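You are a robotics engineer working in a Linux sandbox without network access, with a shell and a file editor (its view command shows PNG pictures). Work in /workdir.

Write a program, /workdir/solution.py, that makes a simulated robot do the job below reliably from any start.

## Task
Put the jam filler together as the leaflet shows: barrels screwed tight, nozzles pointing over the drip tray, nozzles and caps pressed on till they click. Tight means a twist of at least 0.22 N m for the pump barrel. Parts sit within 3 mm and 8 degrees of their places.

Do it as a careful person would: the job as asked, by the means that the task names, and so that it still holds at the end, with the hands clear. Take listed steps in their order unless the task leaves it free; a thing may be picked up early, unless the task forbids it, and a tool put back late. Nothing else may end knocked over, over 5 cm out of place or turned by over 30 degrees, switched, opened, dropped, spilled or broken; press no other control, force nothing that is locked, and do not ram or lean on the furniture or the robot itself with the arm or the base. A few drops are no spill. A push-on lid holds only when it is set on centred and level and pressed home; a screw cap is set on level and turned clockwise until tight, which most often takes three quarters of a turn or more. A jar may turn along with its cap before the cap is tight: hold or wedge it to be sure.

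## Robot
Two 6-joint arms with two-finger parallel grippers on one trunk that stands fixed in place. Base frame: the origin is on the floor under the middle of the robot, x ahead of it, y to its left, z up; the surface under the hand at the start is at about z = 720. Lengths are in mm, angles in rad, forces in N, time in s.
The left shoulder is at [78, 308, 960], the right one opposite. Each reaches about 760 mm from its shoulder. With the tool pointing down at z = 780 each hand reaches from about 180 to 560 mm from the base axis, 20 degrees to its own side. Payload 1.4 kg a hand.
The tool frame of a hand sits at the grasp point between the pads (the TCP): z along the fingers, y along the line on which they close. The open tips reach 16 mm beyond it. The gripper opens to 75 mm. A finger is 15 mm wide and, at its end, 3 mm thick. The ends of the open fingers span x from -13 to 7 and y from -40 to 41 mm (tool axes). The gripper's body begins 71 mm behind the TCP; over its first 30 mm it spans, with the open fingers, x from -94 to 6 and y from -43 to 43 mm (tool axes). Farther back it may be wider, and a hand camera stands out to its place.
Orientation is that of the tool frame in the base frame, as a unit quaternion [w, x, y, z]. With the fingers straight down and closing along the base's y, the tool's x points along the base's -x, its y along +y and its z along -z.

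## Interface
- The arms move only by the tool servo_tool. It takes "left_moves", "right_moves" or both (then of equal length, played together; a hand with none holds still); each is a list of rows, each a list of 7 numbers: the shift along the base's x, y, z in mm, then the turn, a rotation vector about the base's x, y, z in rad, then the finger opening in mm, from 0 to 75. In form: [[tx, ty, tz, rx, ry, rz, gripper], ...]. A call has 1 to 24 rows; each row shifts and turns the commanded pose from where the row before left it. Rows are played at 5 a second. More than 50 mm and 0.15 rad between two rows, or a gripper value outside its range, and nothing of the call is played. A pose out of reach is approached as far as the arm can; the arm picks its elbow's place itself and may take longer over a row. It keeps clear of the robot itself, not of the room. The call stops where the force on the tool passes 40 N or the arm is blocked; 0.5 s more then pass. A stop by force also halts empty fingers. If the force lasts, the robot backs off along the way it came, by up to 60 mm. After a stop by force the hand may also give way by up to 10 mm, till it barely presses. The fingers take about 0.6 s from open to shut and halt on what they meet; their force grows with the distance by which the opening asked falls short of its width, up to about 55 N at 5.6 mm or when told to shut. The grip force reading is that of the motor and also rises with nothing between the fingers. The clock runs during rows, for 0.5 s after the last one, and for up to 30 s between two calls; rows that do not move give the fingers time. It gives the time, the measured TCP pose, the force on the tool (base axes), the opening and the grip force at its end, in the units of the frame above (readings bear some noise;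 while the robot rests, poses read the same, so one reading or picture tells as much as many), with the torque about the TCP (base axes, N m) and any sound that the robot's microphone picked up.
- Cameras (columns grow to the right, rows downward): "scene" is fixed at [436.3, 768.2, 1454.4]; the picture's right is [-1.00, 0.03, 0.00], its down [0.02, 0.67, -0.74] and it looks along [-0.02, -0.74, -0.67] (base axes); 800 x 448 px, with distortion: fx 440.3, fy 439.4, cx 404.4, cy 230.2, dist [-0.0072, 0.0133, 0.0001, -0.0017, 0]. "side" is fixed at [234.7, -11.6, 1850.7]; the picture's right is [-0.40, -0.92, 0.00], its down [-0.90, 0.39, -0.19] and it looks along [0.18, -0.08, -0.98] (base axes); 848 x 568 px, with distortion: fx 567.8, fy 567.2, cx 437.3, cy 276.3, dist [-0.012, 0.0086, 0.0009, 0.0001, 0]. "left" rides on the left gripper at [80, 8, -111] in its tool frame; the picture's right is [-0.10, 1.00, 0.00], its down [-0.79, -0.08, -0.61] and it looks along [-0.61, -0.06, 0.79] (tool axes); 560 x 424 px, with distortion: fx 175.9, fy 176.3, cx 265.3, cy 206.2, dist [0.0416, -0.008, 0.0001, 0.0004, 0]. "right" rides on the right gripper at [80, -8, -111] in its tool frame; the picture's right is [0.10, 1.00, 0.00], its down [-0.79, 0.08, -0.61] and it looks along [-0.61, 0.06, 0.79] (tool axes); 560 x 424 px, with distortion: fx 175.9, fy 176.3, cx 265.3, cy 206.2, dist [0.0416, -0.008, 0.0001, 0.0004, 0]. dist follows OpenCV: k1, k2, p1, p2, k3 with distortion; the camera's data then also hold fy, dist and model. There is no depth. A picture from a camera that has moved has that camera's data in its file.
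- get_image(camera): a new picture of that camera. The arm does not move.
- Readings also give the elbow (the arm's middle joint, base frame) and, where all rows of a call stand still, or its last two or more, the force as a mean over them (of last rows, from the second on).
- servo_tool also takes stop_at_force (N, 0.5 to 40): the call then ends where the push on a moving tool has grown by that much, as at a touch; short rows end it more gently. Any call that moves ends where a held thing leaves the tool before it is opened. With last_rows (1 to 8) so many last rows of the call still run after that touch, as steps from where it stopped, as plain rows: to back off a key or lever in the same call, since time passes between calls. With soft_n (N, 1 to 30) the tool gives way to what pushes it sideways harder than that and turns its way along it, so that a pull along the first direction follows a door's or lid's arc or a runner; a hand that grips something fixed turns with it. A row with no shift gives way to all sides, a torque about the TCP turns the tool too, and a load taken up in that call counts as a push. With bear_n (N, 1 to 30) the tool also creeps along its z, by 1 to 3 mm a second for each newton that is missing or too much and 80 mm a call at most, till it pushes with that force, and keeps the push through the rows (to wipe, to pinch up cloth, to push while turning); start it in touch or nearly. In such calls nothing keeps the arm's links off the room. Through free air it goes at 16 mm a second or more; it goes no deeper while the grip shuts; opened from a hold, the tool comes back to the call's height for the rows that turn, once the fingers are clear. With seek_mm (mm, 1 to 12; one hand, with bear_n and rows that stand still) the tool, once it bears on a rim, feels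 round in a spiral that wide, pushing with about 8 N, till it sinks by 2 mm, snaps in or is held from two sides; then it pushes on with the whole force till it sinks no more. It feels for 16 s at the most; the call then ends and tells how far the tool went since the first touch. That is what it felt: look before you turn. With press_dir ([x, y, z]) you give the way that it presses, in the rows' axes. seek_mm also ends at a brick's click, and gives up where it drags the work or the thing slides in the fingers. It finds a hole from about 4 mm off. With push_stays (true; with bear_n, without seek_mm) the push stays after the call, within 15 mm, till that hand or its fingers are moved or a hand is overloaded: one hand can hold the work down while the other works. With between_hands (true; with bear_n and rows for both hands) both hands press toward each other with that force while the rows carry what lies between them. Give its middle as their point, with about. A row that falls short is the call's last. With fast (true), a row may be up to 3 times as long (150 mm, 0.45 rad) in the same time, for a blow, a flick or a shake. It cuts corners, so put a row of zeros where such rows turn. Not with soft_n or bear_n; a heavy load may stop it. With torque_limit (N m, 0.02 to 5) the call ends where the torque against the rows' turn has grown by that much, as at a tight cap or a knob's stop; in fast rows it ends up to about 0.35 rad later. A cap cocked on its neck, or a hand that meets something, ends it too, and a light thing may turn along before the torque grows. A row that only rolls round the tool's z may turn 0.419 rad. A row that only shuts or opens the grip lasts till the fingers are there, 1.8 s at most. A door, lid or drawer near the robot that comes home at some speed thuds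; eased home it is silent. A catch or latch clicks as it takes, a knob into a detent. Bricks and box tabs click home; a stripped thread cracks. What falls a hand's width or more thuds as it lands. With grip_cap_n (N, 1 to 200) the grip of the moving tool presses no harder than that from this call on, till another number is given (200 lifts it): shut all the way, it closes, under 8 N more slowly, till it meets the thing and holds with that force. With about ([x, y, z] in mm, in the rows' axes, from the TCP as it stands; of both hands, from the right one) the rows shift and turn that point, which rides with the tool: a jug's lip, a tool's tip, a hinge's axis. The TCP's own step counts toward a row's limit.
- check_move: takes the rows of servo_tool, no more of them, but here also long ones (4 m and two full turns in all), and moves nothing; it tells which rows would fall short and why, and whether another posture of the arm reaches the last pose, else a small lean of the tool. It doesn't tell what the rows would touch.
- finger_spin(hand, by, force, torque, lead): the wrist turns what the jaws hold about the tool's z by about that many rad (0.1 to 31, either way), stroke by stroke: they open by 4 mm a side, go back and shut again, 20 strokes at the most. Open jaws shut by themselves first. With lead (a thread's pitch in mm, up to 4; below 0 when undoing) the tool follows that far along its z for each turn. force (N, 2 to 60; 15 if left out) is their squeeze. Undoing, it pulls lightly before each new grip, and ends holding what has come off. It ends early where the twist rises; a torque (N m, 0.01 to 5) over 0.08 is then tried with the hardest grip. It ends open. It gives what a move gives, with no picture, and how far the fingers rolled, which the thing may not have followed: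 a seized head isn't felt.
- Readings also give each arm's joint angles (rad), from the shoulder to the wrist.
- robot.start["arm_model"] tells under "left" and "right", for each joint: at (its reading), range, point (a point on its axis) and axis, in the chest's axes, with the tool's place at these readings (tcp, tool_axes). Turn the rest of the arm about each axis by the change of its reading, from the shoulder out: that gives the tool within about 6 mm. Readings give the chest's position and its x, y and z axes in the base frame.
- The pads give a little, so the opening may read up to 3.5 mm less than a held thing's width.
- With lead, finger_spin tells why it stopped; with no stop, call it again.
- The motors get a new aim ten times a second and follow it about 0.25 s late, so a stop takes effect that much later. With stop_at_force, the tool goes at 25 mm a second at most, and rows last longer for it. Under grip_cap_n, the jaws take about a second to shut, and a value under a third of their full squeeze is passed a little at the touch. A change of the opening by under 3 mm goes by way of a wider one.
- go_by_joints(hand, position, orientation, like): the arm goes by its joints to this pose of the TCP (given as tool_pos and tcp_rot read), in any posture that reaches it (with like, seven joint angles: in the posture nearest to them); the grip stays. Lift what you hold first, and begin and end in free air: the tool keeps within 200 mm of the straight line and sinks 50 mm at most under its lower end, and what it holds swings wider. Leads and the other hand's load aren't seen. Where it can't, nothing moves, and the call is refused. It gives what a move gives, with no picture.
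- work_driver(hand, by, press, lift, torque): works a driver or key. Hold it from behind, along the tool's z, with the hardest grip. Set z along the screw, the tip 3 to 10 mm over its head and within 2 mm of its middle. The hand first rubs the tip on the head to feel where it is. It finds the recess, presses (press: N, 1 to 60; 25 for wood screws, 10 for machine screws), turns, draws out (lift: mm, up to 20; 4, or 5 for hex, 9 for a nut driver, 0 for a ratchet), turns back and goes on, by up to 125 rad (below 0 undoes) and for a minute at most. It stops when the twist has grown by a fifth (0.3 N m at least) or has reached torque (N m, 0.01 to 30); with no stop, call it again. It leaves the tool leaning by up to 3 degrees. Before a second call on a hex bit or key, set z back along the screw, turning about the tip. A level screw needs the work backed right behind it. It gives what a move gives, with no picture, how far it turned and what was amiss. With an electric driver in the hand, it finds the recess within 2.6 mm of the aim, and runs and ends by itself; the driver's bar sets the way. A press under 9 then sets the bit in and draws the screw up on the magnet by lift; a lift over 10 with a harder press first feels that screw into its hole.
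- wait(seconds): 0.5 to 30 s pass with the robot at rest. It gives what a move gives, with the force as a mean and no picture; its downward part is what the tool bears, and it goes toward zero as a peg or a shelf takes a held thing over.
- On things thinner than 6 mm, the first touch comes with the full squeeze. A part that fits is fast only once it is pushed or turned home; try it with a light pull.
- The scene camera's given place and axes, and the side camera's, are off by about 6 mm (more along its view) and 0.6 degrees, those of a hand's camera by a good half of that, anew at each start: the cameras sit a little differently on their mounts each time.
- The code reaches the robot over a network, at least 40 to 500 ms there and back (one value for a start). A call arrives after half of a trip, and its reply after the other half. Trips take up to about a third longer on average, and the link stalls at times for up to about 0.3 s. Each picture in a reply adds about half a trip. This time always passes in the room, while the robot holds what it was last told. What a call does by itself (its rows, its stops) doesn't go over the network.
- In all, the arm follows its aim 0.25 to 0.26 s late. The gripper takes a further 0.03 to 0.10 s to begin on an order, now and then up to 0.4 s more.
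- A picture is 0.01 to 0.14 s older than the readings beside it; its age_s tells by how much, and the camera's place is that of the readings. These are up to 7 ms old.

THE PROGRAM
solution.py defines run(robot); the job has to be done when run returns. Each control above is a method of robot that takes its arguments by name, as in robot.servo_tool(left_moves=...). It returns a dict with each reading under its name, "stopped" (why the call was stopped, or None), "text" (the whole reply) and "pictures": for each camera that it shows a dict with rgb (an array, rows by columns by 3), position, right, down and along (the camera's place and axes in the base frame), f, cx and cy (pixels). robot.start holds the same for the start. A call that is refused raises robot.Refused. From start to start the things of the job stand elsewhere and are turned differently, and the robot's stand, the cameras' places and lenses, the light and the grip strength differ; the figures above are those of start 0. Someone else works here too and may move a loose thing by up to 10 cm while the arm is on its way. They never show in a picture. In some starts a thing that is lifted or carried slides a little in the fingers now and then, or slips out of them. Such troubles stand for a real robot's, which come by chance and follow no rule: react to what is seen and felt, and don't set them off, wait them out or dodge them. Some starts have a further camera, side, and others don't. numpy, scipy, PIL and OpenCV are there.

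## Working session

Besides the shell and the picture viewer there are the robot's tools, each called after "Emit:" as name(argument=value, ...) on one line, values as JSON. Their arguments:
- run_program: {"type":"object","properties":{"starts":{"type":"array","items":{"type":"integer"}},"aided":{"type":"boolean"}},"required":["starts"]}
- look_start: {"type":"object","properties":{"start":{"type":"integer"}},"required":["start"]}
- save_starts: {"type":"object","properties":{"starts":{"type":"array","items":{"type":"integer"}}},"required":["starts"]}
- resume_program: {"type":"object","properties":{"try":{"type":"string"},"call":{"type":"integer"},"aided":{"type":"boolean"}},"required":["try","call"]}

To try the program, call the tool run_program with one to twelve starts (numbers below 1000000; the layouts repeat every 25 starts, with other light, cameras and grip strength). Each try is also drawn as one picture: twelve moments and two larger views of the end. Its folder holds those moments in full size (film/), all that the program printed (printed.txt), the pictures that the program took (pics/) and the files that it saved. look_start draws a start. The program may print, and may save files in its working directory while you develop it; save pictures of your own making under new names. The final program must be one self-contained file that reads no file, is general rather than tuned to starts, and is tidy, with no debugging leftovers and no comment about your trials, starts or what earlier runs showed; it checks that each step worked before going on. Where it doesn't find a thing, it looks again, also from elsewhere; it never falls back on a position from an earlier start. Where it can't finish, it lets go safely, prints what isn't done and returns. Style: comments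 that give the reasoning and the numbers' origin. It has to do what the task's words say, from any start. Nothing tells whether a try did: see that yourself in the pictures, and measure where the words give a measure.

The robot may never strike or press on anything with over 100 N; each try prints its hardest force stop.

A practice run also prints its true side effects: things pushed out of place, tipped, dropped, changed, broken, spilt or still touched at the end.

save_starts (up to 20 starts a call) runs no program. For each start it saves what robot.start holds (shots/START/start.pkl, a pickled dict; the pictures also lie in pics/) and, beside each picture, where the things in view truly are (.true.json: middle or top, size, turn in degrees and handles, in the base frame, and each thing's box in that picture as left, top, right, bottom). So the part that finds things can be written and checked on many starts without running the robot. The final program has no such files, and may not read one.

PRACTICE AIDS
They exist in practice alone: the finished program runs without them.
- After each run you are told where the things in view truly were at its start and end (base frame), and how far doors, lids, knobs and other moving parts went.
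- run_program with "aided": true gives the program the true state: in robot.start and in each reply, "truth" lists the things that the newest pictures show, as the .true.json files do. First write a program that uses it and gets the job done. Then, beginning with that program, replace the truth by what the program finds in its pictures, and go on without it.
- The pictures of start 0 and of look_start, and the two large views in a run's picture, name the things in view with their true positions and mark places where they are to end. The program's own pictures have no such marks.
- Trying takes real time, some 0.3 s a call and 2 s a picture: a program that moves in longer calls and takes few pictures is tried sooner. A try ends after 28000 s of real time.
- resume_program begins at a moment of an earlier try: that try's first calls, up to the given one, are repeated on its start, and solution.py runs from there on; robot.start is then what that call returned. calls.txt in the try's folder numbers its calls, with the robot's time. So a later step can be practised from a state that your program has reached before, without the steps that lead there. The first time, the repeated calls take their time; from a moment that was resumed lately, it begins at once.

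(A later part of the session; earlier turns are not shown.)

```bash
cd /workdir/src; cat m8*.py
```

```text
from m7_sight import *  #DEV


# --------------------------------------------------------------------------
# The job
# --------------------------------------------------------------------------

# A step of the leaflet: the part, its place on the base, and the heights of its foot over the table
# when it sits, when it first meets what it goes into, and when it is let go.
Step = namedtuple("Step", "kind at seat entry free")
STEPS = ([Step("tray", (-89.0, 0.0), 11, 17, 12)]
         + [Step("nozzle", at, 46, 59, 46) for at in NOZZLE_SOCKETS]
         + [Step("valve", at, 44.5, 66, 57) for at in NECKS]     # lower down the fingers would wedge in the neck
         + [Step("ring", at, 44.5, 66, 46.5) for at in NECKS]
         + [Step("barrel", at, 61.5, 66, 61.5) for at in NECKS]  # so far on top of the thread
         + [Step("piston", at, 66.5, 122.5, 69) for at in NECKS]
         + [Step("bar", (0.0, 0.0), 141.3, 164.5, 142)]
         + [Step("cap", at, 149.5, 164.5, 149.5) for at in NECKS]
         + [Step("hopper", HOPPER_SOCKET, 44.5, 64, 46), Step("follower", HOPPER_SOCKET, 90.5, 162.5, 98),
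            Step("lid", HOPPER_SOCKET, 155.5, 162.5, 155.5)])
CLICKS = ("nozzle", "cap")
SCREWED_HOME, PITCH = 52.5, 3.0     # the height of a tight barrel's foot, and how far it sinks in a turn
ROD_TIP = (0.0, 0.0, 98.0)
DOWNWARD = [0, 0, -1]
FULL_GRIP = 200
ATTEMPTS = 8


class BadHold(Trouble):
    """The part should be put down and taken anew."""


class Job:
    def __init__(self, robot):
        self.arms = Arms(robot)
        self.world, self.sight = self.arms.world, Sight(self.arms)
        self.fitted = {}                # step: the part that sits there
        self.tried = {step: [] for step in STEPS}       # step: the plans made for it so far
        self.hand = self.grip = None    # the hand at work, and how it holds its part

    # ---- where things belong

    def seated(self, kind, at=None):
        return [part for step, part in self.fitted.items() if step.kind == kind and at in (None, step.at)]

    def place(self, step, height):
        """The part's pose in the base's frame with its foot at this height. Pistons and hopper have play,
        so what goes onto them is aimed at them as they stand."""
        if step.kind in ("bar", "cap"):
            tips = [apply(p.pose, ROD_TIP) for p in self.seated("piston", step.at if step.kind == "cap" else None)]
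            along = tips[0] - tips[-1]
            return shift(*np.mean(tips, 0)[:2], height) @ turn(2, np.arctan2(along[1], along[0]))
        if step.kind in ("follower", "lid"):
            hopper = self.seated("hopper")[0].pose
            return shift(*apply(hopper, (0, 0, height - hopper[2, 3]))[:2], height)
        return shift(*step.at, height) @ turn(2, np.pi / 2 if step.kind == "tray" else 0)

    def goal(self, step, height):
        return self.world.pose(self.sight.base) @ self.place(step, height)

    def on_base(self, part):
        return inv(self.world.pose(self.sight.base)) @ self.world.pose(part)

    def sits(self, step, part):
        """Whether the part is in its place: by the task's 3 mm and 8 degrees, and 1 mm for what the cameras miss."""
        pose, place = self.on_base(part), self.place(step, step.seat)
        skew = 0 if part.kind in ROUND else np.abs(wrap(yaw_of(place @ twins(part.kind)) - yaw_of(pose))).min()
        return norm((pose - place)[:3, 3]) < 4 and max(lean_of(pose), skew) < np.radians(8)

    def report(self, tag, step, part):  #DEV
        T = self.on_base(part); d = between(self.place(step, T[2, 3]), T); r = self.arms.reply; h = part.holder  #DEV
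        self.arms.robot.log(f"  {tag} t{r['time_s']:.0f} off{d[:2]} z{T[2, 3]:.1f} lean{np.degrees(T[:2, 2])}" + ("" if part.kind in ROUND else f" yaw{np.degrees(wrap(2 * d[5]) / 2):.1f}"), self.sight.tell(part), f"F{r[h + '_ft_force']} w{r[h + '_width']}" if h in HANDS else "", r.get("heard", ""), "|", self.arms.robot.true(part.kind, self.world.pose(part)))  #DEV

    # ---- taking up and putting down

    def take(self, part, plan):
        arms, world, hand, grip = self.arms, self.world, plan.hand, plan.grip

        def above(height):
            pose = world.pose(part)
            return shift(height * way_out(part, pose, grip)) @ pose @ plan.take @ grip.pose

        self.hand, self.grip = hand, grip
        arms.travel(hand, above(50), grip.opening)
        self.sight.check_table(*self.sight.confirm(hand, part))
        self.sight.check_table(*self.sight.look("scene"))
        arms.go(hand, above(30))
        trim = arms.home_in(hand, above(16), [FINGERTIPS], 3)
        self.sight.confirm(hand, part)
        arms.home_in(hand, above(0), [FINGERTIPS], 1.6, trim)
        arms.stay(hand, opening=0, grip_cap_n=FULL_GRIP)
        # The pads give, so the opening reads up to 3.5 mm less than the part's width.
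        if not max(grip.width - 4, 0.8) < world.width[hand] < grip.width + 3:
            arms.stay(hand, opening=grip.opening)
            raise Trouble(f"the {part.kind} wasn't gripped as meant")
        # The pads have centred the part and turned it parallel to themselves; the rest of its pose is as it was.
        meant, found = inv(grip.pose), inv(world.tool(hand)) @ world.pose(part) @ plan.take
        held, stand, gripped = apply(grip.pose, FINGERTIPS), (part.holder, part.pose), world.tool(hand)
        pivot = apply(found, held) * (1, 0, 1)
        pose = turn(1, between(meant, found)[4]) @ meant
        world.put(part, hand, shift(pivot - apply(pose, held)) @ pose, np.zeros(6))
        world.doubt(part, [1, 0.4, 1, 0.02, 0.03, 0.02], pivot)
        arms.rise(hand, 45)
        seen = self.sight.check_hold(hand, part)
        rack = stand[0]
        if rack: arms.robot.log("   out of rack", arms.force(hand), "%.2f/%.0f" % agreement(seen, world.family(rack)), between(meant, part.pose) * (1, 1, 1, 57, 57, 57))  #DEV
        # The rack stands loose. If it comes along, the hand bears some 5 N more and the picture doesn't match.
        if rack and (arms.force(hand)[2] < -4.5 and agreement(seen, world.family(rack))[0] < 0.5
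                     or doubtful(seen, world.family(rack), 0.3, 30)):
            arms.lower(hand, gripped)
            if world.tool(hand)[2, 3] < gripped[2, 3] + 5:      # else the part stands on the rim, so it was out
                arms.rest(hand)
                arms.stay(hand, opening=grip.opening)
                world.put(part, *stand, SEATED)
                world.doubt(rack, STANDING * (4, 4, 0, 0, 0, 2))
                raise Trouble(f"the {part.kind} doesn't come out of the rack")
            arms.rise(hand, 45)

    def way_to_hold(self, part, pose, rise):
        """Which twin of the part in hand is best set down at this pose, as it is held; None if none can be."""
        held = Grip(inv(part.pose), *self.grip[1:])
        cost, twin = Site(self.world, self.hand, part, pose, rise, [held], slack=4).best(0, held.release)
        return twin if np.isfinite(cost) else None

    def spot_for(self, part, wish):
        """Where to put the part in hand down: at the pose wished for; else upright; else on its side."""
        world = self.world
        attitudes = uprights(part.kind, yaw_of(world.pose(part))) + sideways(part.kind, 12)
        for pose in wish + [p for attitude in attitudes for p in stops(world, part, self.hand, attitude, 12)]:
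            twin = self.way_to_hold(part, shift(0, 0, 3) @ pose, 35)
            if twin is not None:
                return pose @ twin
        raise Trouble(f"there is no room to put the {part.kind} down")

    def put_down(self, part, *wish):
        """Put the part in hand on the table."""
        arms, world, hand, spot = self.arms, self.world, self.hand, self.spot_for(part, list(wish))

        def above(height):
            return shift(0, 0, height) @ spot @ inv(part.pose)

        arms.travel(hand, above(40))
        self.sight.check_hold(hand, part)
        trim = arms.home_in(hand, above(10), [part.pose[:3, 3]], 4)
        arms.lower(hand, above(-3), trim)
        arms.rest(hand)
        self.report("put down", STEPS[0], part)  #DEV
        upright = lean_of(spot) < 1     # then there is room to open wide, lest it stick between the fingers
        arms.stay(hand, opening=self.grip.opening if upright else self.grip.release)
        pose = world.pose(part)
        if upright:
            world.put(part, None, on_table(*pose[:2, 3], yaw_of(pose)), STANDING * (2, 2, 1, 1, 1, 2))
        else:
            world.put(part, None, *settled(part.kind, pose))
        arms.rise(hand, 45, way_out(part, part.pose, self.grip))
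        self.sight.confirm(hand, part)

    # ---- setting in

    @staticmethod
    def passage(step):
        """The lowest height at which the arm has to be free with the part, and how far up from there."""
        return step.free + 2, max(step.entry + 20 - step.free, 35)

    def bring(self, step, part):
        """Carry the part over its place. Returns which of its twins is to be set in."""
        lowest, rise = self.passage(step)
        twin = self.way_to_hold(part, self.goal(step, lowest), rise)
        if twin is None:
            raise BadHold(f"the {part.kind} can't be set in as it is held")
        self.arms.travel(self.hand, self.goal(step, step.entry + 22) @ twin @ inv(part.pose))
        self.sight.check_filler(self.sight.check_hold(self.hand, part))
        self.report("brought", step, part)  #DEV
        return twin

    def line_up(self, step, part, aim):
        """Bring the part just over the rim. All fits have about a millimetre of play, so the aim has to be
        better than that. Returns the command's trim."""
        arms, hand = self.arms, self.hand
        ends = [(-60.0, 0, 0), (60.0, 0, 0)] if step.kind == "bar" else [(0.0, 0, 0)]
        arms.line(hand, aim(step.entry + 16), pace=8)
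        arms.anchor(hand)
        trim = arms.home_in(hand, aim(step.entry + 8), apply(part.pose, ends), 4)
        self.sight.check_filler(self.sight.check_hold(hand, part))
        trim = arms.home_in(hand, aim(step.entry + 4), apply(part.pose, ends), 1.5, trim)
        self.sight.check_hold(hand, part)
        self.report("by hand", step, part)  #DEV
        return arms.home_in(hand, aim(step.entry + 4), apply(part.pose, ends), 0.7, trim)

    def insert(self, step, part, twin):
        """Get the part past the rim and down. If it catches, feel round for the hole; failing that,
        back off and aim anew. Returns the command's trim."""
        arms, world, hand, clicks = self.arms, self.world, self.hand, self.arms.clicks

        def aim(height):
            return self.goal(step, height) @ twin @ inv(part.pose)

        def foot():
            return self.on_base(part)[2, 3]

        def caught():
            # A rim that holds the part up bends the arm, which reads as 2 mm of way, or as 5 for the hopper.
            return foot() > step.entry - 3.5 or (step.kind not in CLICKS and foot() > step.free + 8
                                                 and arms.force(hand)[2] > BORNE)

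        for attempt in range(4):
            trim = self.line_up(step, part, aim)
            self.report("aimed", step, part)  #DEV
            arms.lower(hand, aim(max(step.entry - 7, step.free - 2)), trim)
            self.report("pushed", step, part)  #DEV
            # Feeling round ends with a push, which drives the fingers that hold a valve into the neck,
            # and tips the hopper in them.
            if caught() and step.kind not in ("valve", "hopper"):
                arms.stay(hand, 3, bear_n=4, seek_mm=4, press_dir=DOWNWARD)
                trim = np.zeros(6)
                self.report("sought", step, part)  #DEV
            if not caught() and step.kind in CLICKS:
                for force in (14, 20, 28):
                    if arms.clicks == clicks:
                        arms.stay(hand, 8, bear_n=force, press_dir=DOWNWARD)
                        self.report(f"pressed {force}", step, part)  #DEV
            elif foot() < step.free - 4:
                arms.line(hand, shift(0, 0, step.free - foot()) @ world.tool(hand))
            elif not caught():
                arms.lower(hand, aim(step.free), trim)
                self.report("lowered", step, part)  #DEV
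            # The hand is to rest where it is, or it would spring aside as it opens.
            arms.rest(hand)
            self.sight.touched(part)
            if step.kind in CLICKS and arms.clicks > clicks:
                return trim
            self.sight.check_hold(hand, part)
            self.report("rested", step, part)  #DEV
            # What needs no click drops the last of the way by itself, so less will do after a failure.
            allowed = min(3 * (1 if step.kind in CLICKS else attempt + 1), 0.75 * (step.entry - step.free))
            # Once it is down, it is either in or a good 10 mm beside its place.
            if foot() < step.free + allowed and norm((self.on_base(part) - self.place(step, foot()))[:2, 3]) < 7:
                return trim
            for piston in self.seated("piston") if step.kind in ("bar", "cap") else ():
                world.doubt(piston, [0.5, 0.5, 0, 0.01, 0.01, 0])
        raise BadHold(f"the {part.kind} doesn't go in")

    def centre(self, step, part, twin, trim):
        """Hopper, follower and lid each have some 2 mm of play, which could add up to more than the task allows.
        So each is let go hanging free, midway between the axis of the hopper and that of its socket."""
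        world, hand, place = self.world, self.hand, self.place(step, step.free + 2)
        place[:2, 3] = (place[:2, 3] + step.at) / 2
        if step.kind != "hopper":
            # The camera sees these flat parts nearly edge-on, and takes them for 1.5 mm farther off than they are.
            away = (place - inv(world.pose(self.sight.base)) @ world.tool(hand) @ world.mount[hand])[:2, 3]
            place[:2, 3] += 1.5 * away / norm(away)
        trim = trim * (0.6, 0.6, 0, 1, 1, 1)        # lower down the arm trails its command less
        for _ in range(5):
            aim = world.pose(self.sight.base) @ place @ twin @ inv(part.pose)
            trim = self.arms.home_in(hand, aim, [part.pose[:3, 3]], 0.8, trim)
            self.sight.check_hold(hand, part)
            self.report("centred", step, part)  #DEV
            if norm((self.on_base(part) - place)[:2, 3]) < 1:
                break

    def leave(self, step, part, twin):
        """Let the part go, and see that it sits."""
        arms, world, hand = self.arms, self.world, self.hand
        arms.stay(hand, opening=self.grip.release)
        world.put(part, self.sight.base, self.place(step, step.seat) @ twin, SEATED)
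        part.fitted = True
        self.sight.touched()
        try:
            for _ in range(2):
                arms.rise(hand, 40)
                view, seen = self.sight.look(hand)
                due, score = self.sight.evidence([view], part)
                self.report(f"left {due:.0f}/{score:.2f}", step, part)  #DEV
                found = agreement(seen, [part])[0]
                matches = score > 0.33 if part.kind == "valve" else found > (0.35 if score > 0.33 else 0.6)
                if due > 8 and matches and self.sits(step, part):
                    self.fitted[step] = part
                    return
            raise Trouble(f"the {part.kind} doesn't sit in its place")
        except Trouble:
            world.forget(part)
            raise

    def fetch(self, step):
        """Get a part for this step into a hand, held so that it can be set in; that may take up to three legs."""
        world = self.world
        lowest, rise = self.passage(step)
        for _ in range(4):
            loose = [t for t in self.sight.loose() if t.kind == step.kind]
            if not loose:
                raise Trouble(f"the {step.kind} isn't to be seen")
            plans = [(plan_for(world, t, self.goal(step, lowest), rise, self.tried[step]), t) for t in loose]
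            plan, part = min(plans, key=lambda p: p[0].cost)
            if not plan.hand:
                break
            self.arms.robot.log(f"### {STEPS.index(step)} {step.kind} {plan.hand} tilt {np.degrees(plan.grip.tilt):.0f} cost {plan.cost:.1f} at", world.pose(part)[:3, 3], f"lean {np.degrees(lean_of(world.pose(part))):.0f}", "" if plan.stop is None else f"STOP {plan.stop[:3, 3]} lean {np.degrees(lean_of(plan.stop)):.0f}")  #DEV
            self.tried[step].append(plan)
            self.take(part, plan)
            if plan.stop is None:
                return part
            self.put_down(part, plan.stop)
        raise Trouble(f"there is no way to get the {step.kind} to its place")

    def fit_part(self, step):
        part = self.held() or self.fetch(step)
        twin = self.bring(step, part)
        trim = self.insert(step, part, twin)
        if step.at == HOPPER_SOCKET:
            self.centre(step, part, twin, trim)
        self.leave(step, part, twin)

    def held(self):
        return self.hand and self.world.load(self.hand)

    # ---- screwing

    def tighten(self, step):
        """Turn the barrel down, stroke by stroke. The arms reach it only leaning, so the whole hand swings
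        round its axis. It is tight when it is down and two strokes running end early: one by the twist,
        the other by that too or by the pads slipping off."""
        arms, world, part = self.arms, self.world, self.fitted[step]
        plans = [(stroke_plan(world, hand, part, self.goal(step, SCREWED_HOME)), hand) for hand in HANDS]
        (_, grip, first, last), hand = max(plans, key=lambda p: p[0][0] + 0.3 * (p[1] == self.hand))
        if grip is None:
            raise Trouble("there is no room to turn the barrel")
        self.arms.robot.log(f"### screw {hand} tilt {np.degrees(grip.tilt):.0f} from {np.degrees(first):.0f} to {np.degrees(last):.0f}")  #DEV

        def at(heading):
            # 2 mm deeper in the pads than for carrying, lest its corners wedge it out at their edge
            return self.goal(step, part.pose[2, 3]) @ turn(2, heading) @ shift(2, 0, 0) @ grip.pose

        def heading():
            return yaw_of(inv(self.goal(step, 0)) @ world.tool(hand) @ inv(grip.pose))

        def swing(to, sink=0.0, **options):
            angles = np.linspace(heading(), to, int(abs(to - heading()) / 0.12) + 2)[1:]
            return arms.play(hand, [arms.aim_for(hand, shift(0, 0, -sink) @ at(a)) for a in angles], **options)

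        def stroke(start, end):
            arms.line(hand, at(heading()))
            if swing(start):
                raise Trouble("the hand met something beside the barrel")
            arms.anchor(hand)
            self.sight.touched()
            self.sight.check_filler(self.sight.look(hand)[1])
            arms.go(hand, at(start))
            # The pads slip at about 0.4 N m under 22 N, which spares the thread and doesn't turn the base along.
            arms.stay(hand, 3, opening=0, grip_cap_n=22)
            if world.width[hand] < grip.width / 2:
                world.forget(self.fitted.pop(step))
                raise Trouble("the barrel isn't where it was")
            if not grip.width - 4 < world.width[hand] < grip.width + 3:
                raise Trouble("the barrel wasn't gripped as meant")
            # Till the thread has taken, the hand presses down lightly; it would else drift up and lift the barrel off.
            sink = (at(start) - world.tool(hand))[2, 3] + 4 if part.pose[2, 3] > SCREWED_HOME + 5 else 0
            stopped = swing(end, sink, torque_limit=0.26)
            self.report(f"stroke {np.degrees(start - heading()):.0f} M{arms.reply[hand + '_torque'][2]} {(stopped or '')[30:70]}", step, part)  #DEV
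            sunk = min(PITCH * (start - heading()) / (2 * np.pi), max(part.pose[2, 3] - SCREWED_HOME, 0))
            part.pose = shift(0, 0, -sunk) @ part.pose
            world.doubt(part, [0, 0, 0.6, 0, 0, 0])
            arms.stay(hand, opening=grip.opening)
            return stopped

        self.hand, self.grip = hand, grip
        # Over the barrel the tool leans a little more, since the readings are far off with the arm at full stretch.
        leaning = shift(FINGERTIPS) @ turn(1, -0.25) @ shift(-FINGERTIPS)
        arms.travel(hand, shift(0, 0, 45) @ at((first + last) / 2) @ leaning, grip.opening)
        self.sight.check_filler(self.sight.look(hand)[1])
        arms.go(hand, at((first + last) / 2), pace=10)
        stops = []
        for _ in range(int(30 / (first - last)) + 4):       # the thread has three turns; allow for half as much again
            stopped = stroke(first, last)
            stops = stops + [stopped] if stopped else []
            if len(stops) < 2 or not any("torque" in stop for stop in stops):
                continue
            if part.pose[2, 3] < SCREWED_HOME + 4:
                arms.rise(hand, 45)
                self.sight.look(hand)
                self.report("tight", step, part)  #DEV
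                return
            stroke(last, first)     # it binds too early, so it has caught askew: turn it back
            stops = []
        raise Trouble("the barrel doesn't get tight")

    # ---- the whole

    def get_clear(self):
        """Take the hand up from whatever it was doing. A part that doesn't come along is let go."""
        arms, world, hand, part = self.arms, self.world, self.hand, self.held()
        arms.rest(hand)
        if part:
            goal = world.pose_at(hand, within_reach(world, hand, shift(0, 0, 60) @ world.tool(hand), 0.02))
            if not arms.line(hand, goal, stop_at_force=TOUCH):
                return
            world.forget(part)
        if not arms.opening[hand]:
            arms.stay(hand, opening=min(world.width[hand] + 9, 75))
        arms.rise(hand, 45)

    def recover(self, step, trouble):
        """Get the hand clear, and see how things stand now. A part that has slipped may have dropped home."""
        near = self.world.tool(self.hand)[:3, 3] if self.hand else None
        if self.hand:
            self.get_clear()
        if isinstance(trouble, BadHold) and self.held() and step.kind != "nozzle":      # a nozzle can't stand
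            if step.kind == "cap" and "cap" in self.world.lost:     # its ends look alike, so it may be upside down
                self.held().pose = self.held().pose @ shift(0, 0, 21.5) @ turn(0, np.pi)
            self.put_down(self.held())
        if self.held():
            self.sight.glance(self.hand, near)
            return
        vacant = [s for s in STEPS if s.kind == step.kind and s not in self.fitted and self.sight.base]
        self.sight.survey(near, [(s.kind, self.sight.base, self.place(s, s.seat)) for s in vacant])
        for other in vacant:
            for part in self.sight.loose():
                if part.kind == other.kind and self.sits(other, part):
                    self.world.hand_over(part, self.sight.base)
                    self.fitted[other], part.fitted = part, True

    def carry_out(self, step):
        """Do a step, with a new look round after each failure. Returns whether it is done."""
        trouble = None
        for _ in range(ATTEMPTS):
            try:
                if trouble or not self.sight.base:
                    self.recover(step, trouble)
                if not self.sight.base:
                    raise Trouble("the filler's base isn't to be seen")
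                if step not in self.fitted:
                    self.fit_part(step)
                if step.kind == "barrel":
                    self.tighten(step)
                return True
            except Trouble as error:
                self.arms.robot.trouble(error, step.kind)  #DEV
                print(f"{step.kind}: {error}")
                trouble = error
        return False

    def withdraw(self):
        """Put down what is still held, and take both hands clear."""
        if self.hand:
            with suppress(Trouble):
                self.get_clear()
            with suppress(Trouble):
                if self.held():
                    self.put_down(self.held())
        for hand in HANDS:
            with suppress(Trouble):
                self.arms.park(hand)

    def run(self):
        for i, step in enumerate(STEPS):
            self.arms.robot.checkpoint(self, f"{i}")  #DEV
            if not self.carry_out(step):
                print("Not done:", ", ".join(s.kind for s in STEPS[i:]))
                break
        self.withdraw()
```

```bash
cd /workdir/src; cat m5*.py
```

```text
from m4_find import *  #DEV
from collections import namedtuple
from functools import lru_cache


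# --------------------------------------------------------------------------
# Planning: what is in the way, how to hold a part, which way to go
# --------------------------------------------------------------------------

DEAR = 14.0                         # a plan that costs more is worth comparing with one that takes two legs
TRUNK = Thing("trunk", np.eye(4))
FINGERTIPS = np.array([0.0, 0.0, 10.0])         # the middle of the pads' ends, in the tool's frame


def other_hand(hand):
    return HANDS[hand == "left"]


# Where an arm may wait (x, y, heading): drawn in, clear of the other arm's work and of the walls.
PARKING = {"left": ((240, 400, 0), (330, 480, 0.3), (120, 520, 1.2)), "right": ((240, -330, 0),)}
Parking = namedtuple("Parking", "pose links")


def parking(world, hand, eye):
    """The place where the waiting arm hides least of the table from this eye."""
    table = grid(np.arange(340, 700, 20), np.arange(-260, 400, 20), TABLE + 20).reshape(-1, 3)
    places = []
    for x, y, heading in PARKING[hand]:
        frames = chain(hand, inverse(hand, shift(x, y, 980) @ tool(heading, 0.15))[0])
        links = (("upper arm", 1), ("forearm", 2), ("wrist", 3), ("palm", -1))
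        places.append(Parking(frames[-1], [Thing(kind, frames[i]) for kind, i in links]))
    return min(places, key=lambda place: world.hidden(eye, table, place.links).sum())


@lru_cache
def finger_balls(opening):
    """Balls (x, y, z, radius) over both fingers. The radii are margins, which grow away from the tips."""
    zs, backs, thicks = np.array(FINGER[::-1], float).T
    balls = []
    for z in np.linspace(16, -58, 11):
        back, thick = np.interp(z, zs, backs), np.interp(z, zs, thicks)
        for i, x in enumerate(np.linspace(7, back, int((7 - back) / 12) + 2)):
            for y in (0, thick) if i == 0 or x == back else (thick,):
                balls += [(x, sign * (opening / 2 + y), z, 1.5 + (16 - z) / 20) for sign in (-1, 1)]
    return np.array(balls)


def body_balls(hand):
    """Balls over the gripper's body, its motor, the camera's stalk and, last, the camera."""
    return np.array([(x, y, -86, 21) for x in np.linspace(-79, -9, 5) for y in np.linspace(-30, 30, 4)]
                    + [(-44, 0, z, 40) for z in (-115, -145, -175)]
                    + [(x, 0, -120, 17) for x in (0, 18, 36, 54, 72)] + [(92, 8 * SIDE[hand], -116, 25)], float)


def clearance(world, hand, poses, q, opening, part=None, carried=False):
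    """How far the arm keeps from everything in these tool poses. The fingers may graze the table, and touch
    the part. The other arm is parked meanwhile, and the robot won't come within some 30 mm of it."""
    things = [t for t in world.things if t is not part and t.holder not in HANDS] + [TRUNK]
    rough = [t for t in things if t.kind == "room"]     # drawn so generously that a part may stand inside it
    frames = chain(hand, q)
    fingers, body = finger_balls(round(opening)), body_balls(hand)
    links = np.concatenate([apply(frames[2], [(x, 0, 55.0) for x in (0, 80, 160)]),
                            apply(frames[3], [(0, 0, 0), (0, 0, -WRIST), (60, 0, -WRIST)])], 1)
    bulk = np.concatenate([apply(poses, body[:, :3]), links], 1), np.r_[body[:, 3], [60.0] * 3, [50.0] * 3]
    tips = apply(poses, fingers[:, :3]), fingers[:, 3]
    found = [gaps(world, *bulk, things), (bulk[0][..., 2] - bulk[1]).min(1) - TABLE,
             gaps(world, bulk[0], bulk[1] + 30, world.parking[other_hand(hand)].links),
             gaps(world, *tips, [t for t in things if t not in rough]), np.maximum(5 + gaps(world, *tips, rough), 1),
             np.where((tips[0][..., 2] - tips[1]).min(1) > TABLE - 3.5, AMPLE, -AMPLE)]
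    camera = apply(poses, body[-1:, :3])
    for link, frame in (("upper arm", frames[1]), ("forearm", frames[2])):
        found.append(SHAPES[link].distance(apply(inv(frame), camera)[:, 0]) - body[-1, 3])
    if carried:
        corners = apply(poses, apply(part.pose, part.shape.corners))
        found += [gaps(world, corners, np.full(corners.shape[1], 4.0), things), corners[..., 2].min(1) - TABLE]
    return np.min(found, 0)


# A way to hold a part: the tool's pose in the part's frame, the width between the pads,
# and the openings to come with and to leave with.
Grip = namedtuple("Grip", "pose width opening release tilt")

# Where each kind is held: x, y, heading, the height of the fingertips above its foot, and the width there.
# The tray comes to lie close by the block, so it is pinched by a wall.
HOLDS = {
    "tray": [(53.7, 0, h, 9, 2.5) for h in (-np.pi / 2, np.pi / 2)] + [(0, y, 0, 9, 2.5) for y in (-23.7, 23.7)],
    "nozzle": [(0, 0, h, 19.5, 20.4) for h in np.radians(np.arange(-45, 46, 7.5))],
    "valve": [(0, 0, 0, 12.3, 13.2)],
    "ring": [(0, 0, 0, 0.8, 45.6)],
    "barrel": [(0, 0, 0, 42, 41.5)],
    "piston": [(0, 0, 0, 58, 14)],
    "bar": [(0, 0, 0, 10, 20.4), (0, 0, np.pi / 2, 11.5, 62)],
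    "cap": [(0, 0, 0, 6, 22.6)],
    "follower": [(0, 0, 0, 44, 16.8)],
    "lid": [(0, 0, 0, 15, 18.6)],
}
# Further holds for a part that lies: a nozzle with one finger over its spout or by its stem, a valve by its disc,
# the hopper by its spigot.
ODD_HOLDS = {"nozzle": [(0, 0, h, 28.5, 20.4) for h in np.radians([-90, -75, 75, 90])]
             + [(0, 0, h, -3, 10) for h in np.radians([-90, 90])],
             "valve": [(0, 0, 0, -1, 22.6)], "hopper": [(0, 0, 0, 2.5, 32.4)]}


def rim_grips(tilt):
    """The hopper is wider than the jaws, so it is pinched by its wall (2.5 mm thick, out to a radius of 45, up to 118):
    27 mm deep, or as deep as the finger spans no more than 40 mm of the rim. The flat pad meets the round wall
    at both ends of that chord, so the chord is centred, and its sagitta adds to the width."""
    levels, backs, _ = np.array(FINGER[::-1], float).T
    outline = apply(tool(0, tilt), [(x, 0, z) for z in range(-50, 17) for x in (7, np.interp(z, levels, backs))])
    tip = outline[:, 2].min()
    for depth in range(27, 14, -1):
        chord = outline[outline[:, 2] < tip + depth, 0]
        if np.ptp(chord) < 40:
            width, middle = 2.5 + np.ptp(chord) ** 2 / (8 * 42.5), (chord.min() + chord.max()) / 2
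            return [Grip(shift(-middle, side * (45 - width / 2), 118 - depth - tip) @ tool(0, tilt),
                         width, width + 19, width + 13, tilt) for side in (-1, 1)]
    return []


@lru_cache
def grips(kind, odd=False):
    """The arms reach the filler only with the tool leaning forward, so each hold comes in many tilts; with odd,
    in all in which the part is not in the gripper's way. The lowest corner of the fingertips, which lies 7 mm
    beside and 6 mm beyond the pads' middle, stays at the hold's height."""
    usual = range(-10, 66, 5)
    out = [grip for tilt in np.radians([-20, -15, *usual]) for grip in rim_grips(tilt)] if kind == "hopper" else []
    for x, y, heading, height, width in HOLDS.get(kind, []) + ODD_HOLDS.get(kind, []) * odd:
        for tilt in np.radians([*usual, *range(70, 350, 10)] if odd else usual):
            pads = shift(x, y, height + max(7 * abs(np.sin(tilt)) + 6 * np.cos(tilt), 6))
            pose = pads @ turn(2, heading) @ tool(0, tilt) @ shift(-FINGERTIPS)
            gripper = np.vstack([finger_balls(round(width)), body_balls("left")])[:, :3]
            if not odd or SHAPES[kind].distance(apply(pose, gripper)).min() > -1.5:
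                out.append(Grip(pose, width, min(width + 19, 75), width + 9, tilt))
    if odd and kind == "cap":       # and by its ends
        out += [Grip(shift(0, 0, 10.7) @ turn(0, side) @ shift(-FINGERTIPS), 21.5, 40, 30, side)
                for side in (-np.pi / 2, np.pi / 2)]
    return out


def way_out(part, pose, grip):
    """The way in which open fingers leave a part: upward, but the hopper by its mouth, however that lies."""
    return pose[:3, 2] if part.kind == "hopper" and grip.width < 10 else UP


def twins(kind):
    """The turns about its axis that leave a part as it was."""
    return turn(2, np.linspace(0, 2 * np.pi, 48 if kind in ROUND else 1 if kind == "nozzle" else 2, endpoint=False))


class Site:
    """A pose of a part with the way out from it, and what it costs a hand to hold the part there:
    for each grip and each of the part's twins, more near the joints' limits, and inf within spare of them.
    A part is never held quite as planned, so once it is in the hand, the margins are let off by slack (mm)."""

    def __init__(self, world, hand, part, pose, rise, ways, slack=0.0, spare=0.02):
        self.world, self.hand, self.part, self.ways, self.slack = world, hand, part, ways, slack
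        self.middle, self.known = apply(pose, part.shape.ball[0]), {}
        lifts = shift(np.linspace(0, rise, 3)[:, None, None] * np.array([way_out(part, pose, g) for g in ways]))
        self.poses = lifts[:, :, None] @ pose @ twins(part.kind) @ np.array([g.pose for g in ways])[:, None]
        body, heights = body_balls(hand), self.poses[0, :, :, 2]
        able = (heights[..., :3] @ body[:, :3].T + heights[..., 3:] - body[:, 3]).min(-1) > TABLE - slack
        self.q, self.costs = np.zeros((3, *able.shape, 6)), np.full(able.shape, np.inf)
        if able.any():
            self.q[:, able], room = world.joints_for(hand, self.poses[:, able])
            room, q = room.min(0), self.q[0, able]
            # With the wrist far aside, the joints turn more than the tool.
            room = np.minimum(room, room * np.sin(q[:, 4]))
            self.costs[able] = np.where(room > spare - slack / 100, 3 * np.clip(1 - room / 0.3, 0, None) ** 2
                                        + 0.15 * q[:, 5] ** 2 + 0.5 * (q[:, 4] - np.pi / 2) ** 2
                                        + 6 * np.clip(0.85 - q[:, 2], 0, None) ** 2, np.inf)

    def rate_view(self, blindness):
        """An upright tool sees and presses better than a leaning one. And add so much cost for the share of
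        the way down on which the hand's camera can't see the part."""
        able = np.isfinite(self.costs)
        eyes = apply(self.poses[:, able], body_balls(self.hand)[-1:, :3]).reshape(-1, 3)
        others = [t for t in self.world.things if t not in (self.part, self.part.holder) and t.kind != "room"]
        self.costs[able] += (lean_of(self.poses[0, able] @ DOWN) ** 2
                             + blindness * self.world.hidden(self.middle, eyes, others).reshape(3, -1).mean(0))
        return self

    def best(self, i, opening):
        """The cost of grip i with what is in the way counted in, and the twin that gives it."""
        costs, able = self.costs[i].copy(), np.isfinite(self.costs[i])
        if able.any() and (i, opening) not in self.known:
            gap = clearance(self.world, self.hand, self.poses[:, i, able].reshape(-1, 4, 4),
                            self.q[:, i, able].reshape(-1, 6), opening, self.part).reshape(3, -1).min(0)
            costs[able] += np.where(gap > -self.slack, 4 * np.clip(1 - gap / 9, 0, None) ** 2, np.inf)
            self.known[i, opening] = costs.min(), twins(self.part.kind)[costs.argmin()]
        return self.known.get((i, opening), (np.inf, None))


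# A plan: which hand holds the part how, as which of its twins it is taken up, and where on the table
# it is put down to be gripped anew (None: it goes straight to its place).
Plan = namedtuple("Plan", "cost hand grip take stop", defaults=(np.inf, None, None, None, None))


def best_leg(takes, gives, failed):
    """The cheapest way for one hand to get the part from its site among takes to that among gives.
    Setting down counts more than taking up, and what is like the plans that failed is shunned."""
    tries, best = [], Plan()
    for take, give in zip(takes, gives):
        for i, grip in enumerate(take.ways):
            own = sum(0.3 + 1.2 * (abs(p.grip.tilt - grip.tilt) < 0.05) for p in failed if p.hand == take.hand)
            tries.append((own + take.costs[i].min() + 1.5 * give.costs[i].min(), own, i, grip, take, give))
    for least, own, i, grip, take, give in sorted(tries, key=lambda t: t[0]):
        if least >= best.cost:
            break
        cost, twin = take.best(i, grip.opening)
        if cost < best.cost:
            cost += own + 1.5 * give.best(i, grip.release)[0]
        if cost < best.cost:
            best = Plan(cost, take.hand, grip, twin)
    return best


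def uprights(kind, heading):
    """The attitudes in which a part can be let go so that it stands. A nozzle can't. A valve is too low
    for the tool to turn it all the way up, but it tips only at 58 degrees, and so rights itself from 35."""
    leaning = [turn(2, a) @ turn(0, 0.6) for a in np.arange(12) * np.pi / 6]
    return [] if kind == "nozzle" else [turn(2, heading)] + leaning * (kind == "valve")


def stops(world, part, hand, attitude, count):
    """Poses in which the part, turned like that, could be put on the table, the handiest first."""
    pose, others = laid(part.kind, attitude), [t for t in world.things if t is not part and t.holder not in HANDS]
    edge = 330 if lean_of(attitude) > 0.2 else 300      # what lies may roll, and the table ends at 245
    places = grid(np.arange(edge, 520, 30), np.arange(-420, 500, 30), TABLE).reshape(-1, 3)
    reach = norm(apply(pose, part.shape.corners)[:, :2]).max() + 20
    room = gaps(world, places[:, None] + np.array([4, 15, 40])[:, None] * UP, np.full(3, reach), others)
    cost = norm(places[:, :2] - (380, 220 * SIDE[hand])) + 0.3 * norm(places - world.pose(part)[:3, 3]) - 6 * room
    kept = []
    for place in places[[i for i in np.argsort(cost) if room[i] > 0]]:
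        if len(kept) < count and all(norm(place - other) > 50 for other in kept):
            kept.append(place)
    return [shift(place) @ pose for place in kept]


def plan_for(world, part, goal, rise, failed, slack=0.0):
    """The plan for the part's next leg to the goal, which it enters from rise above. Where no grip suits both ends,
    it is first stood on a handy spot; where none suits that either, it is first laid there on its side."""
    fallen = bool(lean_of(world.pose(part)) > 0.2)
    ways = grips(part.kind, fallen or slack > 0)
    if fallen and slack:        # hard by the table or other things, the fingers may come less wide and less deep
        ways = ways + [g._replace(pose=g.pose @ shift(0, 0, -2.5), opening=g.release + 2) for g in ways]

    def sites(pose, rise=50, blindness=3, **margins):
        return [Site(world, hand, part, pose, rise, ways, **margins).rate_view(blindness) for hand in HANDS]

    @lru_cache
    def handy(lying):
        attitudes = sideways(part.kind, 12) if lying else uprights(part.kind, yaw_of(goal))
        return [(stop, sites(stop)) for hand in HANDS for attitude in attitudes
                for stop in stops(world, part, hand, attitude, 2 if lean_of(attitude) < 0.2 else 1)]

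    def onward(takes, failed, may_lie):
        best = best_leg(takes, end, failed)
        for lying in (False, True)[:1 + may_lie]:
            for stop, gives in handy(lying) if best.cost > DEAR - 3 * len(failed) * fallen else ():
                first = best_leg(takes, gives, failed)
                if first.cost + 4 < best.cost:
                    rest = 4 + (onward(gives, (), False) if lying else best_leg(gives, end, ())).cost
                    best = min(best, first._replace(cost=first.cost + rest, stop=stop), key=lambda p: p.cost)
        return best

    # A part taken as it lies may sit some 4 degrees otherwise in the fingers than was planned.
    end = sites(goal, rise, blindness=0, spare=0.08 if fallen and not slack else 0.02)
    plan = onward(sites(world.pose(part), slack=slack), failed, fallen)
    return plan if plan.hand or slack else plan_for(world, part, goal, rise, failed, 4.0)


def stroke_plan(world, hand, barrel, pose):
    """How this hand can best turn a barrel that has this pose: the merit, the grip, and the headings at which
    a stroke begins and ends. Long strokes are best, by an upright tool, and not at the arm's full stretch."""
    ways, best = grips("barrel"), (-np.inf, None, 0, 0)
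    site = Site(world, hand, barrel, pose, 12, ways)
    headings = wrap(yaw_of(twins("barrel")))
    order = np.argsort(headings)
    for i, grip in enumerate(ways):
        free = site.costs[i] < 2.4
        if free.any():
            free[free] = clearance(world, hand, site.poses[0, i, free], site.q[0, i, free], grip.opening, barrel) > 3
        for able, bonus in ((free, 0), (free & (site.q[:, i, :, 2].min(0) > 0.68), 1.2)):
            for run in np.split(order, np.flatnonzero(~able[order])):
                run = headings[run[able[run]]]
                if len(run) > 3:
                    middle, half = (run[0] + run[-1]) / 2, min((run[-1] - run[0]) / 2, 1.2)
                    merit = bonus + 2 * half - abs(grip.tilt)
                    best = max(best, (merit, grip, middle + half, middle - half), key=lambda b: b[0])
    return best


def within_reach(world, hand, pose, spare=0.15):
    """The joints for this pose, drawn back toward the shoulder as far as is needed, and kept off their ends."""
    back = (shoulder(hand) - pose[:3, 3]) * (1, 1, 0)
    q, room = world.joints_for(hand, shift(np.arange(0, 240, 4)[:, None] * back / norm(back)) @ pose)
    return q[np.argmax(np.minimum(room, spare) - 1e-4 * np.arange(len(room)))].clip(JOINT_LOW + 0.02, JOINT_HIGH - 0.02)


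def route(world, hand, goal, opening, part=None):
    """Joint angles at the corners of a way to the goal: up, across and down. It crosses above the tallest
    loose part, since one may have been moved, and higher where that clears the filler better."""
    ends = world.tool(hand), goal
    first, last = world.joints[hand], world.joints_for(hand, goal)[0].clip(JOINT_LOW + 0.005, JOINT_HIGH - 0.005)
    below = np.vstack([finger_balls(round(opening))[:, :3], body_balls(hand)[-1:, :3] + (18, 0, 18)]
                      + ([apply(part.pose, part.shape.corners)] if part else []))
    hang = max(p[2, 3] - apply(p, below)[:, 2].min() for p in ends)
    near = norm(ends[0][:2, 3] - goal[:2, 3]) < 40
    best = (-np.inf, None)
    for floor in ([0] if near else []) + [110, 140, 170, 200, 230, 260]:
        tops = [within_reach(world, hand, shift(0, 0, TABLE + floor + hang - p[2, 3]) @ p)
                if p[2, 3] < TABLE + floor + hang else q for p, q in zip(ends, (first, last))]
        corners = np.array([first, *tops, last])
        q = np.vstack([np.linspace(a, b, int(np.abs(b - a).max() / 0.035) + 2) for a, b in zip(corners, corners[1:])])
        poses = world.pose_at(hand, q)
        gap = clearance(world, hand, poses, q, opening, part, part is not None)
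        # The ends are as they are; away from them the arm is to keep more and more distance.
        away = np.minimum(*(norm(poses[:, :3, 3] - p[:3, 3]) / 4 + g for p, g in zip(ends, gap[[0, -1]])))
        merit = (gap - np.minimum(away, 20)).min()
        if merit > best[0] + 1:
            best = merit, corners
        if merit > -3:
            break
    return best[1]


def overhead(world, hand, pose, load):
    """The pose, raised as far as that keeps the arm clearer of everything and it still reaches."""
    rises = np.arange(0, 140, 20)
    q = np.array([within_reach(world, hand, shift(0, 0, rise) @ pose) for rise in rises])
    poses = world.pose_at(hand, q)
    gap = np.minimum(clearance(world, hand, poses, q, 75, load, load is not None), 20)
    return poses[np.argmax(gap - 0.1 * rises - 100 * (world.joints_for(hand, poses)[1] < 0))]


def close_ups(world, point):
    """Two ways (hand and tool pose) to see a point from some 200 mm. The camera sees best just short of the
    fingers, so the point is put 75 mm beyond the TCP; the farther out, the more the tool has to lean."""
    ways = []
    for hand in HANDS:
        away = point - shoulder(hand)
        for side in (-0.8, 0, 0.8):
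            pose = tool(np.arctan2(away[1], away[0]) + side, np.clip((norm(away[:2]) - 380) / 450, 0, 0.65))
            pose = overhead(world, hand, shift(point) @ pose @ shift(-15, 0, -75), world.load(hand))
            eye = (pose @ world.mount[hand])[:3, 3]
            hidden = world.hidden(eye, point[None] - 15 * UP, world.things)[0]
            ways.append((norm(eye - point) + 300 * hidden, hand, pose))
    return [way[1:] for way in sorted(ways, key=lambda w: w[0])[:2]]
```

```bash
cd /workdir/src; grep -n "room" m2*.py m3*.py m6*.py; sed -n '/"room"/,+22p' m2_shapes.py | head -80; grep -n "RESTING\|LYING" m2*.py; cat ../dev/t65.py; cat ../dev/t52.py; cat ../dev/t70.py
```

```text
m2_shapes.py:12:# at right angles to the colour itself, so shading on the part hardly shifts its edge. Steel mirrors the room,
m2_shapes.py:189:    s = shapes["room"] = Shape()
m3_world.py:132:    """A rigid thing. Its pose is given in its holder: another thing, a hand, or (None) the room."""
m3_world.py:224:        """The joint readings at which the tool truly has this pose, and their room to the limits."""
m3_world.py:225:        q, room = inverse(hand, shift(-self.errors[hand][STAND]) @ pose)
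m3_world.py:227:        return q, np.minimum(room, np.minimum(np.minimum(q - JOINT_LOW, JOINT_HIGH - q).min(-1), q[..., 2] - 0.44))
m3_world.py:233:        """The arm as things: the gripper held in the hand, the links standing in the room."""
m3_world.py:363:        """The edge points of these things that the view should show, with the rest of the room there or not."""
m3_world.py:468:        """Fit a picture. If what stands in the room doesn't match, try in turn what would explain that: more
m6_arms.py:97:        q, room = self.world.joints_for(hand, pose)
m6_arms.py:98:        if room < -0.12:
    s = shapes["room"] = Shape()
    s.box(STEEL, (-600, 600), (-700, -620), (0, 900))
    s.box(STEEL, (470, 600), (-700, 900), (0, 900))
    s.hull([(x, y, z) for y in (-225, 250) for x, z in ((205, 0), (340, 265), (400, 265), (400, 0))])
    s.box(STEEL, (-250, 200), (590, 800), (0, 35))

    s = shapes["rack"] = Shape(RED)         # it is told by the nozzles that stand in it
    s.spots = np.array([(x + a, y + b, 34.0) for x, y in NOZZLE_HOLDERS for a in (-4, 4) for b in (-4, 4)])
    s.box(DARK, (-99.3, 40.3), (-85.8, 85.8), (-0.8, 6), "top foot", trust=0.4)
    s.tube(DARK, 21.6, 6, 30, show="")
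    for at in NOZZLE_HOLDERS:
        s.tube(DARK, 10, 6, 22, at=at, show="")

    s = shapes["tray"] = Shape(DARK)
    s.box(DARK, (-52, 52), (-22.8, 22.8), (0, 3), "foot")
    for sign in (-1, 1):
        s.box(DARK, sorted((52.5 * sign, 55 * sign)), (-25, 25), (2, 18))
        s.box(DARK, (-55, 55), sorted((22.5 * sign, 25 * sign)), (2, 18))
        s.line(DARK, (55 * sign, -22, 18), (55 * sign, 22, 18), (UP, (sign, 0, 0)))
        s.line(DARK, (-52, 25 * sign, 18), (52, 25 * sign, 18), (UP, (0, sign, 0)))
    s.spots = np.array([(x, y, 10.0) for x in (-45, -15, 15, 45) for y in (-16, 16)])

    s = shapes["nozzle"] = Shape(RED)
321:LYING = {"valve": [2.0], "barrel": [1.616], "piston": [1.718], "nozzle": [np.pi / 2, -np.pi / 2],
323:RESTING = {**LYING, "hopper": [np.pi / 2, 0.92]}    # a fallen hopper may also rest on its cone, though barely
from t47 import *
for f in sorted(glob.glob('/workdir/runs/*/hunt_*_hopper_0.pkl'),key=lambda f:(f.split('/')[3],int(f.split('_')[-3]))):
    if sys.argv[1:] and not any(a in f for a in sys.argv[1:]): continue
    w,views,truth,kind,core=pickle.load(open(f,'rb'))
    for t in w.things: t.shape=SHAPES[t.kind]
    for v in views: v.image=v.image.astype(np.float32)
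    T=[t for t in truth or [] if NAME.get(t['name'])=='hopper']
    t0=time.process_time(); S=suspects(w,views,'hopper',240)
    c=np.array(T[0]['centre']) if T else None
    d=[int(norm(p[:2]-c[:2])) for p in S] if T else None
    print(f.split('/')[3],f.split('/')[4],len(views),c,'lost',None if w.lost.get('hopper') is None else w.lost['hopper'][:3,3].round(),d and d[:12],len(S),'%.0fs'%(time.process_time()-t0),flush=True)
from t47 import *
def case(run,step,kind,near,lean=None):
    """the world at a hunt, with the part found anew"""
    f=[x for x in glob.glob(f'/workdir/runs/{run}/hunt_*_{kind}_1.pkl')][0]
    w,views,truth,kind,core=pickle.load(open(f,'rb'))
    for t in w.things: t.shape=SHAPES[t.kind]
    for v in views: v.image=v.image.astype(np.float32)
    sc,pose=any_way_up(w,best_views(w,views,core,3),kind,core); pose,sp=settled(kind,pose); part=w.put(Thing(kind,pose),None,pose,sp)
    job,_=world_at(f'/workdir/runs/{run}',step); st=STEPS[step]; lo,rise=job.passage(st)
    base=[t for t in w.things if t.kind=='base'][0]; G=w.pose(base)@job.place(st,lo)
    return w,part,G,rise
def legs(w,part,G,rise,failed=[]):
    out=[]; t0=time.process_time()
    for leg in range(4):
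        pl=plan_for(w,part,G,rise,failed)
        if not pl.hand: out.append('NONE'); break
        out.append(f"{pl.hand[0]} t{np.degrees(wrap(pl.grip.tilt)):.0f} w{pl.grip.width:.0f} c{pl.cost:.0f}"+('' if pl.stop is None else f" >{np.degrees(lean_of(pl.stop)):.0f}"))
        if pl.stop is None: break
        P=pl.stop if lean_of(pl.stop)>1 else on_table(*pl.stop[:2,3])
        if part.kind=='nozzle' and lean_of(P)>1.7: P=on_table(*P[:2,3],yaw_of(P))@laid('nozzle',turn(0,np.sign(P[2,1])*np.pi/2))
        w.put(part,None,P,FALLEN)
    return ' | '.join(out)+' %.0fs'%(time.process_time()-t0)
if __name__=='__main__':
    w,part,G,rise=case('027_start181',10,'piston',None); print(part.pose[:3,3],G[:3,3],rise)
    pl=plan_for(w,part,G,rise,[]); print(pl.hand,pl.cost,np.degrees(pl.grip.tilt))
    for name,P in [('exact',np.eye(4))]+[(f'pitch{a}',shift(FINGERTIPS)@turn(1,np.radians(a))@shift(-FINGERTIPS)) for a in(-6,-3,3,6)]+[(f'x{a}',shift(a,0,0)) for a in(-4,4)]+[(f'z{a}',shift(0,0,a)) for a in(-4,4)]:
        g=Grip(pl.grip.pose@P,*pl.grip[1:]); S=Site(w,pl.hand,part,G,rise,[g],slack=4); print(name,np.isfinite(S.costs).sum(),S.costs.min().round(1),S.best(0,g.release)[0])
    for r,s,k in(('027_start182',11,'bar'),('027_start184',9,'piston'),('027_start178',2,'nozzle'),('027_start186',2,'nozzle'),('027_start195',2,'nozzle')):
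        w,part,G,rise=case(r,s,k,None); print(r,k,part.pose[:3,3].round(),'lean %.0f'%np.degrees(lean_of(part.pose)),legs(w,part,G,rise),flush=True)
from t52 import *
job,w=world_at('/workdir/runs/031_start226',14); st=STEPS[14]; lo,rise=job.passage(st); G=job.goal(st,lo)
part=[t for t in w.things if t.kind=='hopper'][0]
for xy in ((706,-470),(760,-300),(520,-480),(740,-150),(330,-250)):
  for yaw in range(0,360,45):
    P=on_table(*xy,np.radians(yaw))@laid('hopper',turn(0,np.pi/2)); w.put(part,None,P,FALLEN)
    print(xy,'mouth',np.degrees(np.arctan2(P[1,2],P[0,2])).round(),legs(w,part,G,rise),flush=True)
```

```bash
cd /workdir; for s in 409 419 406 413 423; do echo "== $s"; grep -n "hopper\|suspects\|close\|enter" runs/036_start$s/printed.txt | cut -c1-230 | head -40; ls runs/036_start$s | tr '\n' ' '; echo; done
```

```text
== 409
1:hopper: dropped
2:hopper: there is no way to get the hopper to its place
3:hopper: there is no way to get the hopper to its place
4:hopper: there is no way to get the hopper to its place
5:hopper: there is no way to get the hopper to its place
calls.pkl calls.txt cp_14.pkl film film.png hunt_54_hopper_0.pkl hunt_61_hopper_1.pkl log.txt moves.pkl pics printed.txt solution.py 
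== 419
1:hopper: dropped
2:hopper: there is no way to get the hopper to its place
3:hopper: there is no way to get the hopper to its place
4:hopper: there is no way to get the hopper to its place
5:hopper: there is no way to get the hopper to its place
calls.pkl calls.txt cp_14.pkl film film.png hunt_56_hopper_0.pkl hunt_66_hopper_1.pkl hunt_66_valve_0.pkl hunt_74_valve_1.pkl log.txt moves.pkl pics printed.txt solution.py 
== 406
1:hopper: dropped
2:hopper: the hopper wasn't gripped as meant
3:hopper: the hopper wasn't gripped as meant
4:hopper: the hopper wasn't gripped as meant
5:hopper: the hopper wasn't gripped as meant
calls.pkl calls.txt cp_14.pkl film film.png hunt_53_hopper_0.pkl hunt_60_hopper_1.pkl log.txt moves.pkl pics printed.txt solution.py 
== 413
1:hopper: dropped
2:hopper: the hopper isn't where it was
3:hopper: the hopper isn't where it was
4:hopper: the hopper isn't where it was
5:hopper: the hopper isn't where it was
calls.pkl calls.txt cp_14.pkl film film.png hunt_117_hopper_0.pkl hunt_122_hopper_1.pkl hunt_141_hopper_0.pkl hunt_146_hopper_1.pkl hunt_50_hopper_0.pkl hunt_54_hopper_1.pkl hunt_93_hopper_0.pkl hunt_98_hopper_1.pkl log.txt moves.pkl pics printed.txt solution.py 
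== 423
1:hopper: dropped
2:hopper: the hopper isn't to be seen
3:hopper: the hopper isn't to be seen
4:hopper: the hopper isn't to be seen
5:hopper: the hopper isn't to be seen
calls.pkl calls.txt cp_14.pkl film film.png hunt_100_hopper_0.pkl hunt_104_hopper_1.pkl hunt_109_hopper_1.pkl hunt_113_hopper_1.pkl hunt_118_hopper_1.pkl hunt_129_hopper_0.pkl hunt_134_hopper_1.pkl hunt_142_hopper_1.pkl hunt_147_hopper_1.pkl hunt_154_hopper_1.pkl hunt_168_hopper_0.pkl hunt_179_hopper_1.pkl hunt_183_hopper_1.pkl hunt_188_hopper_1.pkl hunt_192_hopper_1.pkl hunt_205_hopper_0.pkl hunt_209_hopper_1.pkl hunt_214_hopper_1.pkl hunt_218_hopper_1.pkl hunt_223_hopper_1.pkl hunt_239_hopper_0.pkl hunt_244_hopper_1.pkl hunt_248_hopper_1.pkl hunt_253_hopper_1.pkl hunt_257_hopper_1.pkl hunt_270_hopper_0.pkl hunt_276_hopper_1.pkl hunt_283_hopper_1.pkl hunt_288_hopper_1.pkl hunt_294_hopper_1.pkl hunt_309_hopper_0.pkl hunt_313_hopper_1.pkl hunt_318_hopper_1.pkl hunt_322_hopper_1.pkl hunt_327_hopper_1.pkl hunt_49_hopper_0.pkl hunt_59_hopper_1.pkl hunt_69_hopper_1.pkl hunt_79_hopper_1.pkl hunt_84_hopper_1.pkl log.txt moves.pkl pics printed.txt solution.py 
```

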